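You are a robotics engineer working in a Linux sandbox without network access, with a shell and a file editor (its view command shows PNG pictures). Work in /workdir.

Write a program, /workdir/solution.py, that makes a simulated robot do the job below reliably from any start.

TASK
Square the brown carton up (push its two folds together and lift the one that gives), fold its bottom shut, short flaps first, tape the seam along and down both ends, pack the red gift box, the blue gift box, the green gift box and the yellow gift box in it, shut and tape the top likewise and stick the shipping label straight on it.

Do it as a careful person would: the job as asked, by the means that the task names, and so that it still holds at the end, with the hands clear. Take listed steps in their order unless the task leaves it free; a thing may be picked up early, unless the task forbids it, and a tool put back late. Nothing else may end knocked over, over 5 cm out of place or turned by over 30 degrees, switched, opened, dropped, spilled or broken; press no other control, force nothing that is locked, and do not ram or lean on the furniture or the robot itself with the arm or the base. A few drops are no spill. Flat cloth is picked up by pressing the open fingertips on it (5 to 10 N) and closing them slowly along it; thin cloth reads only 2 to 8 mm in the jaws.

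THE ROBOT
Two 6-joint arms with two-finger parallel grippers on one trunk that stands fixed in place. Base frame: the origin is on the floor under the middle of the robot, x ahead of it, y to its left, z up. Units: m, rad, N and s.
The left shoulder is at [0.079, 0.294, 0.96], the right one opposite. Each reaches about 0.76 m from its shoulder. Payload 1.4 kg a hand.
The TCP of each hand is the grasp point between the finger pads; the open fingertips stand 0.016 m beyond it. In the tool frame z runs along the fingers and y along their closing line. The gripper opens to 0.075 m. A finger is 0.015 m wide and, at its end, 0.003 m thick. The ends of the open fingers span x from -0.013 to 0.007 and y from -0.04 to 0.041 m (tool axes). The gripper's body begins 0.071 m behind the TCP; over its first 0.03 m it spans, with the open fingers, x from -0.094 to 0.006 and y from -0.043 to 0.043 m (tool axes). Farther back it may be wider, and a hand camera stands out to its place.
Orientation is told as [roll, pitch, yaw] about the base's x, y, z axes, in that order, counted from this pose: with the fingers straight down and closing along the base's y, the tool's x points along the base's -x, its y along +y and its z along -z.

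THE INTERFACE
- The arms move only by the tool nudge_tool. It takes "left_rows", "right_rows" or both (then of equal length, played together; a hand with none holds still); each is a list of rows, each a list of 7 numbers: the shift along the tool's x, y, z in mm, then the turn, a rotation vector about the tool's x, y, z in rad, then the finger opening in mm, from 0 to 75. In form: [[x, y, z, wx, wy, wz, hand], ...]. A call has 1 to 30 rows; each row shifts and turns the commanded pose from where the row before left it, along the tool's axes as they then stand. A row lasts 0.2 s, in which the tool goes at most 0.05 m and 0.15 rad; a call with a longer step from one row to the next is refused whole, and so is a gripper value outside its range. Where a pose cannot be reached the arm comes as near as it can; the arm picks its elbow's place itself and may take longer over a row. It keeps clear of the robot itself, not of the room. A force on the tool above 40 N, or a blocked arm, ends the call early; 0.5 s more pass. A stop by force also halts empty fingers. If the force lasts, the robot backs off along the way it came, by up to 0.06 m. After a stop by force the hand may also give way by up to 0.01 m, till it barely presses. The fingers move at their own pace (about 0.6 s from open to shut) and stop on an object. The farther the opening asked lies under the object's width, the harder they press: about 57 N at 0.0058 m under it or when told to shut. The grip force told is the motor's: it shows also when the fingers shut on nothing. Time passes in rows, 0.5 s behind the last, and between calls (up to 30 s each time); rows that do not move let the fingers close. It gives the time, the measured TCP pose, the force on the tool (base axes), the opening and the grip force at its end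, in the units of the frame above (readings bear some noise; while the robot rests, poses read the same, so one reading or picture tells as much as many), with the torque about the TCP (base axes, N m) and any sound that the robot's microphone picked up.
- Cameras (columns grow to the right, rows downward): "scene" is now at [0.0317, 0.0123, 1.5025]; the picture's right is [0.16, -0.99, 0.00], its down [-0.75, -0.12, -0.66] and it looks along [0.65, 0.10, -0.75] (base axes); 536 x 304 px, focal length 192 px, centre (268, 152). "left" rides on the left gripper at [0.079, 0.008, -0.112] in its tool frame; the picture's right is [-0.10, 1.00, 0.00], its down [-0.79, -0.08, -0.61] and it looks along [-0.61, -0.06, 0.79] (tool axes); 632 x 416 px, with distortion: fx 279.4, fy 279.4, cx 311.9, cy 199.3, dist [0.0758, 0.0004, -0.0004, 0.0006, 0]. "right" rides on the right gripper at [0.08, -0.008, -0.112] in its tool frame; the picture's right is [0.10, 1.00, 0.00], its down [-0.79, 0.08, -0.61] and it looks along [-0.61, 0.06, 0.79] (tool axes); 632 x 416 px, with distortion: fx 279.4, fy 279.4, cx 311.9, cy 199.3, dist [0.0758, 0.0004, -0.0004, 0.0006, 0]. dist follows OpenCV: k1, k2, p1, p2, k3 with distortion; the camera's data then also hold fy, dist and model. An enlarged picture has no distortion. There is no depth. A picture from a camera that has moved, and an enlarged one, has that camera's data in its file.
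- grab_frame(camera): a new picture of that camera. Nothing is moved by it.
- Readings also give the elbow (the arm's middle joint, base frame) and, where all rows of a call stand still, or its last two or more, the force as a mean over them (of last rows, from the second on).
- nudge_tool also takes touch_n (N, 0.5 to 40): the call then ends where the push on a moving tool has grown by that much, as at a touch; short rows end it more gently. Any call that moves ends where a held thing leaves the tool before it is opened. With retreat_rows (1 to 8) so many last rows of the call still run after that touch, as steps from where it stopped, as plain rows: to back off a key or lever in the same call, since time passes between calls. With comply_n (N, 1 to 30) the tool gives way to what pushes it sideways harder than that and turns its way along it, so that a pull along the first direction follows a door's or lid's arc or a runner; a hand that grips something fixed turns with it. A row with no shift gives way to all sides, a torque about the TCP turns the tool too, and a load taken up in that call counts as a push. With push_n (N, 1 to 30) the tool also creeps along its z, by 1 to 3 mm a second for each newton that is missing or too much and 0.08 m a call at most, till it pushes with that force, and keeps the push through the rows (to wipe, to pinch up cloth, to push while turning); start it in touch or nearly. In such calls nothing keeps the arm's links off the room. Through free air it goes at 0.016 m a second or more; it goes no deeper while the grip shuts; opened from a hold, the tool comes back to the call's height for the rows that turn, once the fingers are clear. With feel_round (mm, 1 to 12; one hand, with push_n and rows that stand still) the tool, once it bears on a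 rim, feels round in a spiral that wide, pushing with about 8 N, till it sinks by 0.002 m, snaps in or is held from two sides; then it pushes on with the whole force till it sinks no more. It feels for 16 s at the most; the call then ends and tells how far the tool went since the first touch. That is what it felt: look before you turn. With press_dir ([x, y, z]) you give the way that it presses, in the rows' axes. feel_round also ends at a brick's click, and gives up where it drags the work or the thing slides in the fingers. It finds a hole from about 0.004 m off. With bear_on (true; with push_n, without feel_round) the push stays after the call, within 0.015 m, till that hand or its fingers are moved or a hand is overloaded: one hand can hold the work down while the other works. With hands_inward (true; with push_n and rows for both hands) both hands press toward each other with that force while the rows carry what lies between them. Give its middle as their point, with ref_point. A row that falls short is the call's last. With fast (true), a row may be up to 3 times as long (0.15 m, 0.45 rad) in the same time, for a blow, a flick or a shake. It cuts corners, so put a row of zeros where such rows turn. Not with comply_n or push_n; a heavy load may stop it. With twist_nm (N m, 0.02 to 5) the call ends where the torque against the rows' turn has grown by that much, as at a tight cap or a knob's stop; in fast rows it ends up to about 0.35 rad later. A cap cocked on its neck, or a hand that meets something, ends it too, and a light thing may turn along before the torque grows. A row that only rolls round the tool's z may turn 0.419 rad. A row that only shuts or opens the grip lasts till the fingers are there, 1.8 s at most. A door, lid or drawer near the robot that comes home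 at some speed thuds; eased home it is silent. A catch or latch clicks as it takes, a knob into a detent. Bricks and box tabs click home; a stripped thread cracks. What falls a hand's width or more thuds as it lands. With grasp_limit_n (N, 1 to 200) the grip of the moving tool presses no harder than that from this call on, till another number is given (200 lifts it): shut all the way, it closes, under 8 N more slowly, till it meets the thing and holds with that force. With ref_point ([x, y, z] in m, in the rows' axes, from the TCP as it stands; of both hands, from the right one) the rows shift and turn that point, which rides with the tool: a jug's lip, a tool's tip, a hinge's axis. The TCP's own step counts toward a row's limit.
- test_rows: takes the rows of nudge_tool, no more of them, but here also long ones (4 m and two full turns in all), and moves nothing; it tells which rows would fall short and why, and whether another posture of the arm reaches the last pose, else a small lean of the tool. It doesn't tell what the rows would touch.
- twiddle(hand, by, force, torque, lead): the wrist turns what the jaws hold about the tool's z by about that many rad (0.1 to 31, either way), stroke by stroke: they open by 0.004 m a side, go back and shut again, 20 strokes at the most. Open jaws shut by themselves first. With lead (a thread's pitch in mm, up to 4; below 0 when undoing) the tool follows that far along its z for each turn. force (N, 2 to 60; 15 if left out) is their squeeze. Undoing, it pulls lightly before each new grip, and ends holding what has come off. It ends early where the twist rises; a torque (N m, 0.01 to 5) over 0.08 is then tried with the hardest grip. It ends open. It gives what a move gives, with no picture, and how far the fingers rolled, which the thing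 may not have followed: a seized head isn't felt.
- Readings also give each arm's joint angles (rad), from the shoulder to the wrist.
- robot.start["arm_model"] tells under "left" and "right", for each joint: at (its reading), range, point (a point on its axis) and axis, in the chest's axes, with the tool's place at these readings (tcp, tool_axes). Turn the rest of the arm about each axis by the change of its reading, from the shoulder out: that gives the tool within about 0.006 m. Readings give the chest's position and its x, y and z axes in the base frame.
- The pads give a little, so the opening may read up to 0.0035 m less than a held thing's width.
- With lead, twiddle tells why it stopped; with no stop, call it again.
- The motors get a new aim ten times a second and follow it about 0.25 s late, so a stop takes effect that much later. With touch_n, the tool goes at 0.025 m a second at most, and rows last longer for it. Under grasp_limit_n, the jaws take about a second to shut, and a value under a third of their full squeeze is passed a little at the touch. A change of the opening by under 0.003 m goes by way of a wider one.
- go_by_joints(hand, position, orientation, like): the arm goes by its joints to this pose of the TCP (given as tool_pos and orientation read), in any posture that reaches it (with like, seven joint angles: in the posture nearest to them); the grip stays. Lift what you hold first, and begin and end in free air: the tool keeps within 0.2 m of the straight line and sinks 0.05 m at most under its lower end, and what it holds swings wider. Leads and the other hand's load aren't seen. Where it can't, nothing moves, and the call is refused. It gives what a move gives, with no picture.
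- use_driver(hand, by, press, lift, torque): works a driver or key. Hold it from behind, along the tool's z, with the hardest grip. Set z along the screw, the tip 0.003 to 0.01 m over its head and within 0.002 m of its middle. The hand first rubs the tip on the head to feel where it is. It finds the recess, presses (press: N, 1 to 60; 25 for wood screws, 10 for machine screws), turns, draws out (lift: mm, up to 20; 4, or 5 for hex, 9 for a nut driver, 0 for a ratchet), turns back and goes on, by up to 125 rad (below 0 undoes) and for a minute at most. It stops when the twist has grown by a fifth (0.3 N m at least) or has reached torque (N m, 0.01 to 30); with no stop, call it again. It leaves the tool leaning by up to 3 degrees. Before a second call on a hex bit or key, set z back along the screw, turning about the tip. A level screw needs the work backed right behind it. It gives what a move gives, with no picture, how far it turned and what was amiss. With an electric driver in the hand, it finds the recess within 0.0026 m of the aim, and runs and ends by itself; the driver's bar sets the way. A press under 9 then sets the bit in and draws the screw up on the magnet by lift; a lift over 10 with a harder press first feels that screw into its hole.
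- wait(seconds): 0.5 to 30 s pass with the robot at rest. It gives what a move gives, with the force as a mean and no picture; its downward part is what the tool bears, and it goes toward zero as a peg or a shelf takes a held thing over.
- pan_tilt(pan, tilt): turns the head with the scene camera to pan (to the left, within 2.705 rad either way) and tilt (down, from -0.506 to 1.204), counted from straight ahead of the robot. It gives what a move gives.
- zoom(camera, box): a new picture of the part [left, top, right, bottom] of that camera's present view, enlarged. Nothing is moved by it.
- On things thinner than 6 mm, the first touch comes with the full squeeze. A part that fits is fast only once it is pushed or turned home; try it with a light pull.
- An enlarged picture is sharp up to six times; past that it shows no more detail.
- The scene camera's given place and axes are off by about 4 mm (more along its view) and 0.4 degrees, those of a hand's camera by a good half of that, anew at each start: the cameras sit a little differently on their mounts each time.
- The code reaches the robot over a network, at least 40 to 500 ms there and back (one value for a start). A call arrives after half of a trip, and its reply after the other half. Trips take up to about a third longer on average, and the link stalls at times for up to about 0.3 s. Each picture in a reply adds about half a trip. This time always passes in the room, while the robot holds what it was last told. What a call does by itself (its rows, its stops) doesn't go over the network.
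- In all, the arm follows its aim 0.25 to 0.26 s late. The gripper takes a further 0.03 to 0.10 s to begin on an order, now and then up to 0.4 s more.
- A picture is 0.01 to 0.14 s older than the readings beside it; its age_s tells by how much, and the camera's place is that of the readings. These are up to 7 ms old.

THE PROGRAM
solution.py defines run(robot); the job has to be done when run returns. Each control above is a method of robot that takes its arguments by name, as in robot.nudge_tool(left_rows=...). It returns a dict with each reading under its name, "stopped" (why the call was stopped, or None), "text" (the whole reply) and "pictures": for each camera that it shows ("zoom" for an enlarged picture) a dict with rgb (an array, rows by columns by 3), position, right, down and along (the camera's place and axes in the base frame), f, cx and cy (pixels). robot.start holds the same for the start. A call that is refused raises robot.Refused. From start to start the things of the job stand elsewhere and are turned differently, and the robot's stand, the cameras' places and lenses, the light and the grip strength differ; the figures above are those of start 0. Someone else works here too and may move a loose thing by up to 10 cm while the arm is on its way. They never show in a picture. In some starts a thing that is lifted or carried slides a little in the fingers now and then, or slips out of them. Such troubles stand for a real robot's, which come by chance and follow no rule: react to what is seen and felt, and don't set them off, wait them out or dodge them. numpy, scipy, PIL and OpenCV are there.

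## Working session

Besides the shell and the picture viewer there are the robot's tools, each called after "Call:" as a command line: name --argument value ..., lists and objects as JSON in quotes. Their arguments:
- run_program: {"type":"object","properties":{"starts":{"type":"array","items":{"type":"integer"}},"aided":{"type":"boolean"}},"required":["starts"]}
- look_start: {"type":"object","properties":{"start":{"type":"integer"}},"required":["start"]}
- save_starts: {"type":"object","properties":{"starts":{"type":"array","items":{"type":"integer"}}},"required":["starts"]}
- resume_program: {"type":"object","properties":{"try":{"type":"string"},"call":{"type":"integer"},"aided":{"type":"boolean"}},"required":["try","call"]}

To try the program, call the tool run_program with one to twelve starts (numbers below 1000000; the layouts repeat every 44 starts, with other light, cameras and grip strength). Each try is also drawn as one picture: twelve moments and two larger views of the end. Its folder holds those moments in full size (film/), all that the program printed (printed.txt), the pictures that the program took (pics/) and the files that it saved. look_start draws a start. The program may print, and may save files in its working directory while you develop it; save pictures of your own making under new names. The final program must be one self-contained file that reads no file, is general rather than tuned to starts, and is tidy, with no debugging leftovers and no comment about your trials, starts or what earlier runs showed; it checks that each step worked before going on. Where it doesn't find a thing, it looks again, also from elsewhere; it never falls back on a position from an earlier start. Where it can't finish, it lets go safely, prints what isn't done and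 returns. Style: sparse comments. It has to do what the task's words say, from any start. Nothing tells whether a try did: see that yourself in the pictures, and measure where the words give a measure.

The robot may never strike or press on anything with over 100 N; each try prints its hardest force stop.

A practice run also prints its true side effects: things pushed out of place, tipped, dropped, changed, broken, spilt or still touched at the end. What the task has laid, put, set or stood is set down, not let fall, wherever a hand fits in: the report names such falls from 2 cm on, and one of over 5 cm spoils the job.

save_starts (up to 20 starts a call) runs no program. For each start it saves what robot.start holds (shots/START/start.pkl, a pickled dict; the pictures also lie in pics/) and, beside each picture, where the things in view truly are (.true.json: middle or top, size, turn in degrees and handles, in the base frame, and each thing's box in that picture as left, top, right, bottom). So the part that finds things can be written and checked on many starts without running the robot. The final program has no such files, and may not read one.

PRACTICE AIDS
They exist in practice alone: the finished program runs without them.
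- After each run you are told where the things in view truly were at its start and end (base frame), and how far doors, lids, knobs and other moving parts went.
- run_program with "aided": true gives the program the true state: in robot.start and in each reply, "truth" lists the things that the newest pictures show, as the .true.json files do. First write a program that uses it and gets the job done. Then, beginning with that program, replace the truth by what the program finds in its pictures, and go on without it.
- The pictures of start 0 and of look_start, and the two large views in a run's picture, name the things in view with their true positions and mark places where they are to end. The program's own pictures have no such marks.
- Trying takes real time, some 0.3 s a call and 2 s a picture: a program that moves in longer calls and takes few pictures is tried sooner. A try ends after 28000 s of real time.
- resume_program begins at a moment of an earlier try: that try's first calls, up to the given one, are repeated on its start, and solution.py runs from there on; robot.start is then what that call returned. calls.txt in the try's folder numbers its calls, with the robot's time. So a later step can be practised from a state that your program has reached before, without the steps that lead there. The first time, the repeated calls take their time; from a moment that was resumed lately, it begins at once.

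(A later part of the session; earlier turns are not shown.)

View /workdir/m.png

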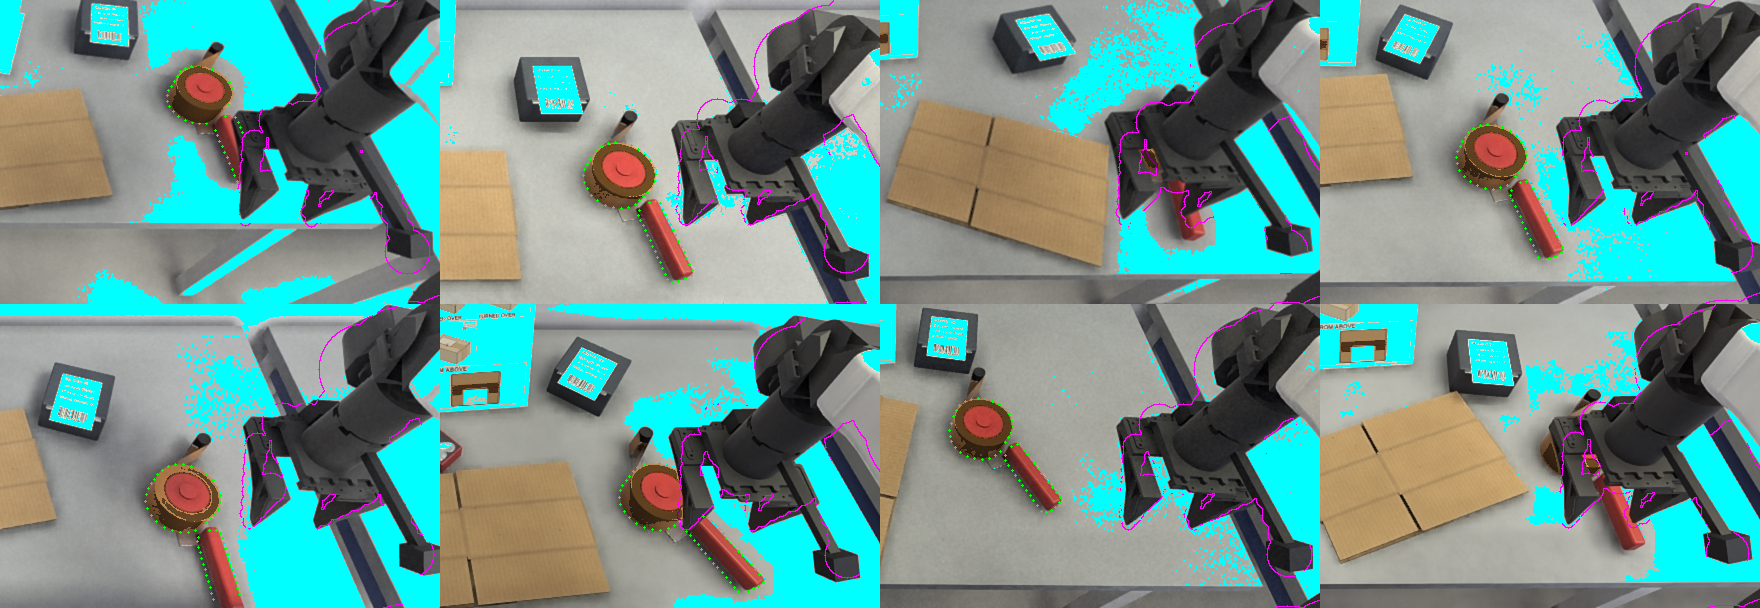

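```bash
cd /workdir && ls . src dev && wc -l src/* && cat src/p1_geometry.py src/p2_motion.py
```

```text
.:
dev
m.png
m2.png
pics
runs
shots
solution.py
src
start0

dev:
a1.py
a2.py
a3.py
a4.py
base0.py
c1.py
c2.py
c3.py
c4.py
c5.py
c6.py
core.py
debug.py
e1.py
e10.py
e11.py
e12.py
e13.py
e14.py
e15.py
e16.py
e2.py
e3.py
e4.py
e5.py
e6.py
e7.py
e8.py
e9.py
ec.py
fake.py
k1.py
k2.py
kin.py
last.sh
lib.py
mk.sh
mont.py
sub.py
tools.py
x1.py

src:
p1_geometry.py
p2_motion.py
p3_vision.py
p4_eyes.py
  186 src/p1_geometry.py
  163 src/p2_motion.py
  186 src/p3_vision.py
  117 src/p4_eyes.py
  652 total
"""Erects a carton, tapes its bottom, packs four gift boxes, tapes its top and labels it."""
import itertools

import cv2
import numpy as np
from scipy.ndimage import map_coordinates
from scipy.optimize import least_squares
from scipy.spatial.transform import Rotation

TABLE = 0.74
X, Y, Z = np.eye(3)
DOWN = np.diag([-1.0, 1.0, -1.0])
SIDE = {"left": 1.0, "right": -1.0}
rad, deg, norm = np.radians, np.degrees, np.linalg.norm


class Trouble(Exception):
    pass


# ---------------------------------------------------------------- geometry

def vec(*v):
    return np.array(v, float)


def unit(v):
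    return np.asarray(v, float) / norm(v)


def sin(degrees):
    return np.sin(rad(degrees))


def cos(degrees):
    return np.cos(rad(degrees))


def wrap(degrees, period=360):
    return (degrees + period / 2) % period - period / 2


def turn(vector):
    return cv2.Rodrigues(np.array(vector, float))[0]


def turn_of(R):
    return Rotation.from_matrix(R).as_rotvec()


def rot(axis, degrees):
    return turn(unit(axis) * rad(degrees))


def axes(z, x):
    z = unit(z)
    x = unit(x - z * (z @ x))
    return np.column_stack([x, np.cross(z, x), z])


def pose(p=(0, 0, 0), R=np.eye(3)):
    T = np.eye(4)
    T[:3, :3], T[:3, 3] = R, p
    return T


def small(x):
    return pose(x[:3], turn(x[3:6]))


def level(x, y, z, yaw):
    return pose([x, y, z], rot(Z, yaw))


def yaw_of(T):
    return deg(np.arctan2(T[1, 0], T[0, 0]))


def inv(T):
    return pose(-T[:3, :3].T @ T[:3, 3], T[:3, :3].T)


def apply(T, points):
    return np.asarray(points, float) @ T[:3, :3].T + T[:3, 3]


def shifted(T, d):
    return pose(T[:3, 3] + d, T[:3, :3])


def slid(T, x):
    """T moved on the table by x[0], x[1] and turned about its own origin by x[2] degrees."""
    return pose(T[:3, 3] + [x[0], x[1], 0], rot(Z, x[2]) @ T[:3, :3])


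def apart(A, B):
    return norm(A[:3, 3] - B[:3, 3]), deg(norm(turn_of(A[:3, :3].T @ B[:3, :3])))


def blend(A, B, s):
    return pose(A[:3, 3] + s * (B[:3, 3] - A[:3, 3]), A[:3, :3] @ turn(turn_of(A[:3, :3].T @ B[:3, :3]) * s))


def block(low, high):
    return np.array(list(itertools.product(*zip(low, high))), float)


def drum(x, y, radius, low, high):
    return np.array([[x + radius * cos(a), y + radius * sin(a), z] for a in range(0, 360, 15) for z in (low, high)])


def both(f):
    return {side: f(side) for side in SIDE}


# ---------------------------------------------------------------- kinematics

LIMITS = np.array([[-2.583, 3.019], [-1.535, 2.059], [0.45, 3.054], [-1.535, 1.535], [0.035, 3.106], [-2.059, 2.059]])
FINGERTIP = vec(-0.003, 0, 0.016)


def tip(p, R):
    """The TCP pose that puts the fingertips at p."""
    return pose(p, R) @ pose(-FINGERTIP)


def joints_for(side, T):
    s = SIDE[side]
    wrist = apply(T, [-0.044, 0, -0.1663]) - [0.06, 0.3 * s, 0.96]
    yaw = np.arctan2(wrist[1], wrist[0])
    M = turn(-yaw * Z) @ T[:3, :3] @ DOWN
    pitch, roll, spin = np.arctan2(M[0, 2], M[2, 2]), -np.arcsin(np.clip(M[1, 2], -1, 1)), np.arctan2(M[1, 0], M[1, 1])
    r = np.hypot(wrist[0], wrist[1]) - 0.02 + 0.074 * np.sin(pitch)
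    h = wrist[2] + 0.074 * np.cos(pitch)
    d, a, b = np.hypot(r, h), 0.264, 0.2522
    bend = np.arccos(np.clip((d * d - a * a - b * b) / (2 * a * b), -1, 1))
    shoulder = np.arctan2(r, h) - np.arctan2(b * np.sin(bend), a + b * np.cos(bend))
    elbow = bend + 0.2402
    return vec(-s * yaw, shoulder, elbow, pitch + np.pi - shoulder - elbow, np.pi / 2 + s * roll, s * spin)


def links(side, q):
    """Frames of the upper arm, the forearm, the wrist and the TCP."""
    s = SIDE[side]
    upper = pose([0.06, 0.3 * s, 0.96], turn(-s * q[0] * Z)) @ pose([0.02, 0, 0], turn(q[1] * Y))
    fore = upper @ pose([0, 0, 0.264], turn((q[2] - np.pi / 2) * Y))
    wrist = fore @ pose([0.245, 0, 0.06], turn((q[3] - np.pi / 2) * Y))
    hand = wrist @ pose([0, 0, -0.074], turn(s * (q[4] - np.pi / 2) * X) @ turn(s * q[5] * Z) @ DOWN)
    return upper, fore, wrist, hand @ pose([0.044, 0, 0.1663])


def fk(side, q):
    return links(side, q)[-1]


def jacobian(side, q):
    T = fk(side, q)
    changes = [(fk(side, q + d) - T) / 1e-5 for d in np.eye(6) * 1e-5]
    return np.array([np.r_[D[:3, 3], (D[:3, :3] @ T[:3, :3].T)[[2, 0, 1], [1, 2, 0]]] for D in changes]).T


def balls(T, *runs):
    """Rows of (x, y, z, radius) along straight runs, each given by its two ends and a count."""
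    rows = np.concatenate([np.linspace(a, b, n) for a, b, n in runs]) / 1000
    return np.column_stack([apply(T, rows[:, :3]), rows[:, 3]])


def hand_balls(side, T, jaw):
    runs = [((-44, 0, -110, 34), (-44, 0, -200, 36), 4), ((-5, 0, -150, 9), (70, 8 * SIDE[side], -125, 9), 6),
            ((88, 8 * SIDE[side], -122, 16),) * 2 + (1,), ((-12, 0, -86, 20), (-76, 0, -86, 20), 3)]
    for s in (-1, 1):
        y = s * jaw / 2
        runs += [((2, y + 2 * s, 11, 5), (-6, y + 13 * s, -62, 14), 6), ((-9, y + 2 * s, 11, 5), (-62, y + 9 * s, -62, 12), 7),
                 ((-12, 27 * s, -86, 20), (-76, 27 * s, -86, 20), 3)]
    return balls(T, *runs)


def arm_balls(side, T, jaw):
    upper, fore, wrist, _ = links(side, joints_for(side, T)[0])
    return np.concatenate([hand_balls(side, T, jaw), balls(wrist, ((0, 0, 0, 42), (42, 0, -74, 42), 3)),
                           balls(fore, ((10, 0, 50, 46), (245, 0, 60, 36), 8)), balls(upper, ((0, 0, 0, 48), (0, 0, 264, 48), 7))])


def gap(a, b):
    return np.min(norm(a[:, None, :3] - b[:, :3], axis=-1) - a[:, 3:] - b[:, 3])


# ---------------------------------------------------------------- motion

STIFFNESS = vec(80, 80, 80, 10, 10, 10)
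FRICTION = vec(7, 23, 19, 28, 23, 22) / 1000
PLAY = 0.002


class Arm:
    """Turns wanted poses and pushes into commands for soft joints with friction, play and false zeros."""

    def __init__(self, side, reading):
        self.side = side
        self.base, self.offset = np.eye(4), np.zeros(6)
        self.q, self.slack = np.zeros(6), np.zeros(6)
        self.jaw = 75.0
        self.bear()
        self.take(reading)
        self.rebase()

    def bear(self, weight=0.0, weight_at=FINGERTIP, push_at=FINGERTIP):
        self.weight, self.weight_at, self.push_at = weight, weight_at, push_at

    def take(self, reading):
        R = Rotation.from_euler("xyz", reading[self.side + "_orientation"]).as_matrix() @ DOWN
        self.told = pose(reading[self.side + "_tool_pos"], R)
        q = joints_for(self.side, self.told)
        self.q, self.slack = q, np.clip(self.slack + self.q - q, -PLAY, PLAY)
        self.force = np.array(reading[self.side + "_wrist_force"])
        self.width = reading[self.side + "_width"] * 1000

    @property
    def at(self):
        return self.base @ fk(self.side, self.q + self.slack + self.offset)

    @property
    def end(self):
        return apply(self.at, self.push_at)

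    @property
    def miss(self):
        return self.end - apply(self.goal, self.push_at)

    def joints(self, T):
        return joints_for(self.side, inv(self.base) @ T) - self.offset

    def margin(self, *poses):
        q = np.array([self.joints(T) for T in poses])
        return min(np.min(q - LIMITS[:, 0]), np.min(LIMITS[:, 1] - q))

    def eased(self, T, room=0.1):
        """The pose itself, or the least pitched one with the same fingertip place that the arm can take."""
        across = turn(-SIDE[self.side] * self.joints(T)[0] * Z) @ Y
        for angle in sorted(range(-70, 31, 2), key=abs):
            other = tip(apply(T, FINGERTIP), rot(across, angle) @ T[:3, :3])
            if self.margin(other) > room:
                return other
        return T

    def rebase(self):
        self.command, self.goal = self.told, self.at
        self.lead, self.push = np.zeros(6), np.zeros(3)

    def give(self, q, push):
        R = fk(self.side, q)[:3, :3]
        lift = self.weight * Z
        wrench = np.r_[push + lift, np.cross(R @ self.push_at, push) + np.cross(R @ self.weight_at, lift)]
        return jacobian(self.side, q).T @ wrench / STIFFNESS if wrench.any() else 0.0

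    def row(self, T, push, relax=False):
        q = self.joints(T)
        step = q - self.joints(self.goal)
        self.lead = np.zeros(6) if relax else np.clip(self.lead + np.clip(step / 0.003, -0.7, 0.7), -1, 1)
        aim = q + self.lead * FRICTION + self.give(q, push)
        d = inv(self.command) @ fk(self.side, np.clip(aim, LIMITS[:, 0] + 0.01, LIMITS[:, 1] - 0.01))
        d = blend(np.eye(4), d, 1 / max(1.0, norm(d[:3, 3]) / 0.049, norm(turn_of(d[:3, :3])) / 0.148))
        self.command, self.goal, self.push = self.command @ d, T, push
        return [*(d[:3, 3] * 1000).tolist(), *turn_of(d[:3, :3]).tolist(), self.jaw]


def as_paths(left, right):
    return {s: [p] if isinstance(p, np.ndarray) else list(p) for s, p in zip(SIDE, (left, right)) if p is not None}


class Body:
    def __init__(self, robot):
        self.robot = robot
        self.arms = both(lambda s: Arm(s, robot.start))
        self.left, self.right = self.arms.values()
        self.heard = ""

    def send(self, rows, **options):
        count = len(next(iter(rows.values())))
        size = int(np.ceil(count / np.ceil(count / 30)))
        for k in range(0, count, size):
            reply = self.robot.nudge_tool(**{s + "_rows": r[k:k + size] for s, r in rows.items()}, **options)
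            self.heard += " ".join(line for line in reply["text"].split("\n") if line.startswith("heard"))
            for arm in self.arms.values():
                arm.take(reply)
            if reply["stopped"] or "out of reach" in reply["text"]:
                for s in rows:
                    self.arms[s].rebase()
                return False
        return True

    def move(self, left=None, right=None, speed=0.1, spin=30, jaw=None, push=None, rest=0, exact=False, **options):
        """Runs one or both hands through their poses, each pushing (N, base axes) as given for them."""
        paths = as_paths(left, right)
        steps = {s: [self.arms[s].goal] for s in paths}
        pushes = {s: [self.arms[s].push] for s in paths}
        for k in range(max(map(len, paths.values()))):
            legs = {s: (steps[s][-1], p[min(k, len(p) - 1)]) for s, p in paths.items()}
            wanted = {s: np.atleast_2d((push or {}).get(s, np.zeros(3)))[:k + 1][-1] for s in paths}
            seconds = max(max(*np.divide(apart(*legs[s]), (speed, spin)), norm(wanted[s] - pushes[s][-1]) / 18) for s in paths)
            n = max(1, int(np.ceil(seconds / 0.2 - 1e-6)))
            for s in paths:
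                steps[s] += [blend(*legs[s], (i + 1) / n) for i in range(n)]
                pushes[s] += list(np.linspace(pushes[s][-1], wanted[s], n + 1)[1:])
        for s in paths:
            if self.arms[s].margin(*steps[s]) < min(0, self.arms[s].margin(steps[s][0])) - 0.05:
                raise Trouble(f"the {s} hand cannot reach its work")
        rows = {}
        for s in paths:
            arm = self.arms[s]
            if jaw is not None:
                arm.jaw = float(jaw[s] if isinstance(jaw, dict) else jaw)
            rows[s] = [arm.row(T, f) for T, f in zip(steps[s][1:], pushes[s][1:])]
            rows[s] += [arm.row(arm.goal, arm.push) for _ in range(rest + 2 * exact)]
            if exact:
                rows[s].append(arm.row(arm.goal, arm.push, relax=True))
        return self.send(rows, **options)

    def swing(self, left=None, right=None, speed=0.2, **options):
        """Free travel: the TCP goes straight from pose to pose while the wrist joints turn evenly."""
        paths = as_paths(left, right)
        steps = {s: [self.arms[s].goal] for s in paths}
        for k in range(max(map(len, paths.values()))):
            legs = {s: (steps[s][-1], p[min(k, len(p) - 1)]) for s, p in paths.items()}
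            ends = {s: [joints_for(s, T) for T in legs[s]] for s in paths}
            n = 1 + int(max(max(norm(ends[s][1] - ends[s][0]) / 0.13, apart(*legs[s])[0] / speed / 0.18) for s in paths))
            for s, t in itertools.product(paths, np.linspace(0, 1, n + 1)[1:]):
                by_joints = fk(s, ends[s][0] + t * (ends[s][1] - ends[s][0]))
                straight = pose(blend(*legs[s], t)[:3, 3], by_joints[:3, :3])
                room = min(0.06, self.arms[s].margin(*legs[s]))
                steps[s].append(legs[s][1] if t == 1 else self.arms[s].eased(straight, room))
        return self.move(**{s: p[1:] for s, p in steps.items()}, speed=speed, spin=41, **options)

    def settle(self, *sides, tolerance=0.002):
        for _ in range(2):
            rows = {}
            for s in sides:
                arm = self.arms[s]
                if norm(arm.miss) > tolerance:
                    arm.lead = np.clip((arm.joints(arm.goal) - arm.q) / 0.003, -1, 1)
                    rows[s] = [arm.row(arm.goal, arm.push, relax=k == 3) for k in range(4)]
            if rows:
                self.send(rows)

    def grip(self, side, jaw, **options):
        self.arms[side].jaw = float(jaw)
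        self.send({side: [[0.0] * 6 + [float(jaw)]] * 3}, **options)
        return self.arms[side].width
```

```bash
cd /workdir && cat src/p3_vision.py src/p4_eyes.py
```

```text
# ---------------------------------------------------------------- vision

TINTS = {"card": (29, 14, 0.2), "tape": (31, 11, 0.6), "red": (-2, 14, 0.42), "yellow": (52, 11, 0.45),
         "green": (135, 40, 0.3), "blue": (220, 22, 0.45)}


def white_of(rgb):
    pixels = rgb[::4, ::4].reshape(-1, 3).astype(float)
    pixels = pixels[(pixels.min(1) > 0.68 * pixels.max(1)) & (pixels.max(1) < 250) & (pixels.mean(1) > 60)]
    return np.median(pixels / pixels.mean(1, keepdims=True), 0) if len(pixels) > 50 else np.ones(3)


def sample(image, px):
    return map_coordinates(image, [px[..., 1] - 0.5, px[..., 0] - 0.5], order=1, mode="nearest", output=float)


def fill(image, px, value=1):
    hull = cv2.convexHull(np.clip(px, -3000, 3000).astype(np.float32))
    cv2.fillConvexPoly(image, np.round((hull - 0.5) * 8).astype(np.int32), value, shift=3)


class View:
    """A picture without distortion or colour cast, with its camera and the pixels that the arms hide."""

    def __init__(self, picture, white):
        R = Rotation.from_matrix(np.column_stack([picture[k] for k in ("right", "down", "along")])).as_matrix()
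        self.T = pose(picture["position"], R)
        self.focal, self.centre = vec(picture["f"], picture.get("fy", picture["f"])), vec(picture["cx"], picture["cy"])
        self.rgb = (picture["rgb"] / white).astype(np.float32)
        self.hidden = self.blank()
        if "dist" in picture:
            K = np.array([[self.focal[0], 0, self.centre[0]], [0, self.focal[1], self.centre[1]], [0, 0, 1]])
            grid = cv2.initUndistortRectifyMap(K, vec(*picture["dist"]), None, K, self.rgb.shape[1::-1], cv2.CV_32FC1)
            self.rgb = cv2.remap(self.rgb, *grid, cv2.INTER_LINEAR, borderMode=cv2.BORDER_REPLICATE)
            self.hidden = cv2.remap(self.hidden, *grid, cv2.INTER_NEAREST, borderValue=1)
        self.rgb = cv2.GaussianBlur(self.rgb, (0, 0), 0.6)

    def blank(self):
        return np.zeros(self.rgb.shape[:2], np.uint8)

    def project(self, points):
        p = apply(inv(self.T), points)
        return p[..., :2] / np.maximum(p[..., 2:], 0.01) * self.focal + self.centre

    def on_level(self, px, z):
        xy = (np.asarray(px, float) - self.centre) / self.focal
        ray = np.concatenate([xy, np.ones_like(xy[..., :1])], -1) @ self.T[:3, :3].T
        return self.T[:3, 3] + ray * (z - self.T[2, 3]) / np.minimum(ray[..., 2:], -0.01)

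    def shows(self, px):
        return (px > 8).all(-1) & (px < vec(*self.rgb.shape[1::-1]) - 8).all(-1) & (sample(self.hidden, px) == 0)

    def hide(self, spheres):
        for p, radius, px in zip(apply(inv(self.T), spheres[:, :3]), spheres[:, 3], self.project(spheres[:, :3])):
            if p[2] > 0.04:
                cv2.circle(self.hidden, (int(px[0]), int(px[1])), int(self.focal[0] * (radius + 0.004) / p[2]), 1, -1)

    def tint(self, name):
        hue, saturation, value = cv2.split(cv2.cvtColor(self.rgb, cv2.COLOR_RGB2HSV))
        if name == "paper":
            return ((saturation < 0.2) & (value > 0.88 * cv2.dilate(value, np.ones((25, 25)))) & (value > 1.08 * np.median(value))).astype(np.uint8)
        middle, spread, least = TINTS[name.removeprefix("lit ")]
        mask = (abs(wrap(hue - middle)) < spread) & (saturation > least) & (saturation * value > 11)
        if name.startswith("lit ") and mask.any():
            mask &= value > 0.62 * np.median(value[mask])
        return mask.astype(np.uint8)

    def blobs(self, name, z, close=3):
        """The patches of a colour, largest first, each as its outline on the level z."""
        mask = cv2.morphologyEx(self.tint(name), cv2.MORPH_CLOSE, np.ones((close, close), np.uint8))
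        found = cv2.findContours(mask, cv2.RETR_EXTERNAL, cv2.CHAIN_APPROX_NONE)[0]
        return [self.on_level(c[:, 0] + 0.5, z) for c in sorted(found, key=cv2.contourArea, reverse=True) if len(c) > 11]

    def cover(self, parts):
        image = self.blank()
        for part in parts:
            fill(image, self.project(part))
        return image

    def outline(self, parts):
        """Visible points on the outline of convex parts, as weights of their corners, with outward normals."""
        corners = np.concatenate(parts)
        px, weights, normals, first = self.project(corners), [], [], 0
        for part in parts:
            ring = first + cv2.convexHull(px[first:first + len(part)].astype(np.float32), returnPoints=False)[:, 0]
            first += len(part)
            for i, j in zip(ring, np.roll(ring, -1)):
                n = min(int(norm(px[j] - px[i]) / 6 + 0.4), 60)
                for t in (np.arange(n) + 0.5) / max(n, 1):
                    weights.append(np.bincount([i, j], [1 - t, t], len(corners)))
                    normals.append(unit(px[j] - px[i])[::-1] * [1, -1])
        weights, normals = np.reshape(weights, (-1, len(corners))), np.reshape(normals, (-1, 2))
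        at = self.project(weights @ corners)
        cover = self.cover(parts)
        keep = self.shows(at) & (sample(cover, at + 2 * normals) + sample(cover, at + 6 * normals) < 0.5)
        return weights[keep], normals[keep], at[keep]

    def match(self, parts, mask, reach):
        """Pairs outline points with the nearest place where the colour ends."""
        weights, normals, at = self.outline(parts)
        steps = np.arange(-reach - 3, reach + 3.1, 0.25)
        lines = at[:, None] + normals[:, None] * steps[:, None]
        inside = sample(mask, lines)
        colour = np.stack([sample(self.rgb[..., k], lines) for k in range(3)], -1)
        change = norm(colour[:, 9:-15] - colour[:, 15:-9], axis=-1) * (inside[:, :-24] - inside[:, 24:] > 0.5)
        change *= self.shows(lines[:, 24:]) * (1 - 0.3 * (steps[12:-12] / (reach + 6)) ** 2)
        found = change.max(1) > 6
        return weights[found], normals[found], (at + normals * steps[12 + change.argmax(1), None])[found], len(at)


def fit(targets, shape, spread, reaches=(14, 7, 3)):
    """Fits x so that, for each (view, colour) of targets, the convex parts in shape(x) end where that colour does.

    Gives x and the share of the outlines that agrees."""
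    x, masks = np.zeros(len(spread)), [view.tint(name) for view, name in targets]

    def misses(x):
        return np.concatenate([np.sum((view.project(w @ np.concatenate(parts)) - to) * n, 1)
                               for (view, _), parts, (w, n, to, _) in zip(targets, shape(x), pairs)])

    def cost(x):
        off = misses(x) / scale
        return np.r_[np.sign(off) * np.sqrt(np.log1p(off * off)) * 0.4, x / spread]

    for reach in reaches:
        scale = reach / 3
        pairs = [view.match(parts, mask, reach) for (view, _), parts, mask in zip(targets, shape(x), masks)]
        x = least_squares(cost, x, x_scale=spread, max_nfev=12).x
    return x, np.sum(abs(misses(x)) < 2) / max(sum(p[3] for p in pairs), 20)


def fit_on_table(view, model, T, reaches=(14, 7, 3)):
    """Slides and turns a model, given as convex parts by colour, from the pose T onto its picture."""
    x, share = fit([(view, name) for name in model], lambda x: placed(model, slid(T, x)), vec(0.03, 0.03, 15), reaches)
    return slid(T, x), share


def placed(model, T):
    return [[apply(T, part) for part in parts] for parts in model.values()]


def rectangle(points, z):
    """Pose (x along the longer side) and size of the least rectangle round level points."""
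    (x, y), (a, b), yaw = cv2.minAreaRect(points[:, :2].astype(np.float32))
    return level(x, y, z, wrap(yaw + 90 * (a < b), 180)), vec(max(a, b), min(a, b))


# ---------------------------------------------------------------- shapes

BOARD, FLAP = 0.0035, 0.0755
HALF = vec(0.11, 0.075)
HINGE = (0.042, 0.0455)
GIFT = vec(0.08, 0.056, 0.032)
GIFT_BLOCK = block(-GIFT / 2, GIFT / 2)
COLOURS = ("red", "blue", "green", "yellow")
LABEL = block((-0.057, -0.038, 0), (0.057, 0.038, 0))
LABEL_HEIGHT = TABLE + 0.075
FEEDER = block((-0.057, -0.06, -0.075), (0.085, 0.06, 0))
GUN_HEIGHT = TABLE + 0.029
ROLL, ROLLER = vec(0.037, 0.0085, 0.024), vec(0.1415, -0.0505, 0)
HANDLE = block((-0.153, -0.028, -0.019), (-0.03, -0.006, 0.019))
GUN = {"red": [HANDLE], "tape": [drum(*ROLL[:2], 0.054, -ROLL[2], ROLL[2])]}


def carton_parts(upper=(0, 0, 0, 0), lower=(0, 0, 0, 0), corner=90):
    """Four walls, four upper and four lower flaps, each in the order +x, +y, -x, -y. The seam runs along x."""
    slant = HALF[1] * vec(cos(corner), sin(corner), 0)
    walls, flaps = [], {1: [], -1: []}
    for k, (middle, along) in enumerate(((HALF[0] * X, slant), (slant, -X), (-HALF[0] * X, -slant), (-slant, X))):
        frame, half, hinge = pose(middle, axes(Z, along)) @ pose(-BOARD / 2 * Y), HALF[1 - k % 2], HINGE[k % 2]
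        walls.append(apply(frame, block((-half, -BOARD / 2, -hinge), (half, BOARD / 2, hinge))))
        for end, angles in ((1, upper), (-1, lower)):
            flap = block((0.003 - half, -BOARD / 2, 0), (half - 0.003, BOARD / 2, end * FLAP))
            flaps[end].append(apply(frame @ pose(end * hinge * Z, rot(X, -end * angles[k])), flap))
    return np.array(walls + flaps[1] + flaps[-1])


def sheet(half, y0, z0, y1, z1):
    return np.array([[x, y, z] for x in (-half, half) for y, z in ((y0, z0), (y1, z1))]) / 1000


# The upper faces of the flat carton, from the table under its middle; its slots lie toward +y.
FLAT = np.array([sheet(121.5, -182, 12.3, 32, 12.3), sheet(45.5, -185, 12.3, 35, 12.3), sheet(118, 32, 12.3, 182, 7),
                 sheet(42, 35, 12.3, 185, 7), sheet(121.5, 32, 3.5, 182, 3.5)])


# ---------------------------------------------------------------- finding things

def best(fits, least):
    T, share = max(fits, key=lambda found: found[1], default=(None, 0))
    return T if share >= least else None


def flat_in(view):
    fits = []
    for blob in view.blobs("card", TABLE + 0.008, 7)[:4]:
        T, size = rectangle(blob, TABLE)
        if size[0] > 0.3 and 0.17 < size[1] < 0.4:
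            T = slid(T, (0, 0, 90))
            fits.append(fit_on_table(view, {"lit card": FLAT}, T))
    T = best(fits, 0.3)
    if T is None:
        return None

    def slots(T):
        lines = [[(x, y, 0.012) for x in (-0.11, -0.09, -0.07, 0.07, 0.09, 0.11)] for y in np.linspace(0.02, 0.05, 31)]
        light = sample(view.rgb[..., 0], view.project(apply(T, lines))).mean(1)
        return light.min() / np.median(light)

    return best([fit_on_table(view, {"lit card": FLAT}, min(T, slid(T, (0, 0, 180)), key=slots))], 0.45)


def gift_in(view, colour, floor=TABLE, where=lambda p: True):
    fits = []
    for blob in view.blobs(colour, floor + GIFT[2] / 2, 5)[:8]:
        T, size = rectangle(blob, floor + GIFT[2] / 2)
        if 0.05 < size[0] < 0.18 and 0.03 < size[1] < 0.13 and 0.1 < T[0, 3] < 0.85 and abs(T[1, 3]) < 0.7 and where(T[:3, 3]):
            reach = np.clip(0.014 * view.focal[0] / apart(T, view.T)[0], 4, 24)
            fits += [fit_on_table(view, {colour: [GIFT_BLOCK]}, slid(T, (0, 0, a)), (reach, reach, reach / 2, 3)) for a in (0, 45, 90, 135)]
    return best(fits, 0.55)


def gun_in(view):
    fits, red = [], [rectangle(blob, GUN_HEIGHT) for blob in view.blobs("red", GUN_HEIGHT + ROLL[2])[:8]]
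    for (hub, size), (handle, length) in itertools.permutations(red, 2):
        d = (hub - handle)[:3, 3]
        if 0.06 < size[1] <= size[0] < 0.09 and length[0] > 0.09 and 0.1 < norm(d) < 0.18:
            T = level(*hub[:3, 3], deg(np.arctan2(d[1], d[0])) - 8) @ pose(-ROLL * [1, 1, 0])
            fits.append(fit_on_table(view, GUN, T))
    return best(fits, 0.35)


def label_in(view):
    fits = []
    for blob in view.blobs("paper", LABEL_HEIGHT)[:40]:
        T, size = rectangle(blob, LABEL_HEIGHT)
        if norm(size - [0.114, 0.076]) < 0.03 and 0.3 < T[0, 3] < 0.95 and abs(T[1, 3]) < 0.7:
            behind = lambda T: sample(view.rgb[..., 1], view.project(apply(T, [(0.05, y, 0) for y in (-0.05, 0.05)] + [(0.07, 0, 0)]))).sum()
            fits.append(fit_on_table(view, {"paper": [LABEL]}, min(T, slid(T, (0, 0, 180)), key=behind), (7, 3)))
    return best(fits, 0.6)


def camera_mount(side):
    s = SIDE[side]
    return pose([0.0795, 0.008 * s, -0.112], axes(vec(-0.61, -0.06 * s, 0.79), vec(-0.1 * s, 1, 0)))


class Eyes:
    def __init__(self, robot, body):
        self.robot, self.body = robot, body
        self.white = {name: white_of(picture["rgb"]) for name, picture in robot.start["pictures"].items()}
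        self.error = {name: np.eye(4) for name in self.white}
        self.scene = None

    def view(self, picture, camera):
        view = View(picture, self.white[camera])
        if camera in SIDE:
            arm = self.body.arms[camera]
            view.q, view.mount = arm.q + arm.slack, inv(arm.told) @ view.T
            view.T = arm.at @ view.mount
        view.T = view.T @ self.error[camera]
        for side, arm in self.body.arms.items():
            view.hide(arm_balls(side, arm.at, arm.width))
        return view

    def look(self, camera="scene"):
        return self.view(self.robot.grab_frame(camera=camera)["pictures"][camera], camera)

    def face(self, pan=0.0, tilt=1.0):
        self.robot.pan_tilt(pan=pan, tilt=tilt)
        self.scene = self.look()

    def zoom(self, points, border=0.05):
        size = vec(*self.scene.rgb.shape[1::-1])
        px = self.scene.project(np.reshape(points, (-1, 1, 3)) + block((-border, -border, 0), (border, border, 0)))
        low, high = px.min((0, 1)), px.max((0, 1))
        half = size / 2 * np.clip(np.max((high - low) / size), 1 / 6, 1)
        middle = np.clip((low + high) / 2, half, size - half)
        reply = self.robot.zoom(camera="scene", box=[*(middle - half).tolist(), *(middle + half).tolist()])
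        return self.view(reply["pictures"]["zoom"], "scene")

    def calibrate_head(self, view, flat):
        """The flat carton's known size tells how the head camera really sits. Gives the carton's pose."""
        spread = vec(0.004, 0.004, 0.008, 0.007, 0.007, 0.007, 0.03, 0.03, 5)
        shape = lambda x: [apply(view.T @ inv(view.T @ small(x)) @ slid(flat, x[6:]), FLAT)]
        x, _ = fit([(view, "lit card")], shape, spread, (5, 3))
        self.error["scene"] = self.error["scene"] @ small(x)
        return slid(flat, x[6:])

    def calibrate_arm(self, arm, views, flat):
        """Finds an arm's joint zeros, base and camera mount from its own pictures of the flat carton."""
        shoulder = pose([0.06, 0.3 * SIDE[arm.side], 0.96])
        base = lambda x: shoulder @ small(x[6:]) @ inv(shoulder)
        camera = lambda view, x: base(x) @ fk(arm.side, view.q + x[:6]) @ view.mount @ small(x[12:])
        spread = np.repeat([0.015, 0.04, 0.008, 0.015, 0.0015, 0.003], 3)
        x, share = fit([(view, "lit card") for view in views],
                       lambda x: [apply(view.T @ inv(camera(view, x)) @ flat, FLAT) for view in views], spread, (40, 30, 16, 8, 4, 3))
        if share > 0.6:
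            arm.offset, arm.base, self.error[arm.side] = x[:6], base(x), small(x[12:])
            arm.goal = arm.at
        return share > 0.6
```

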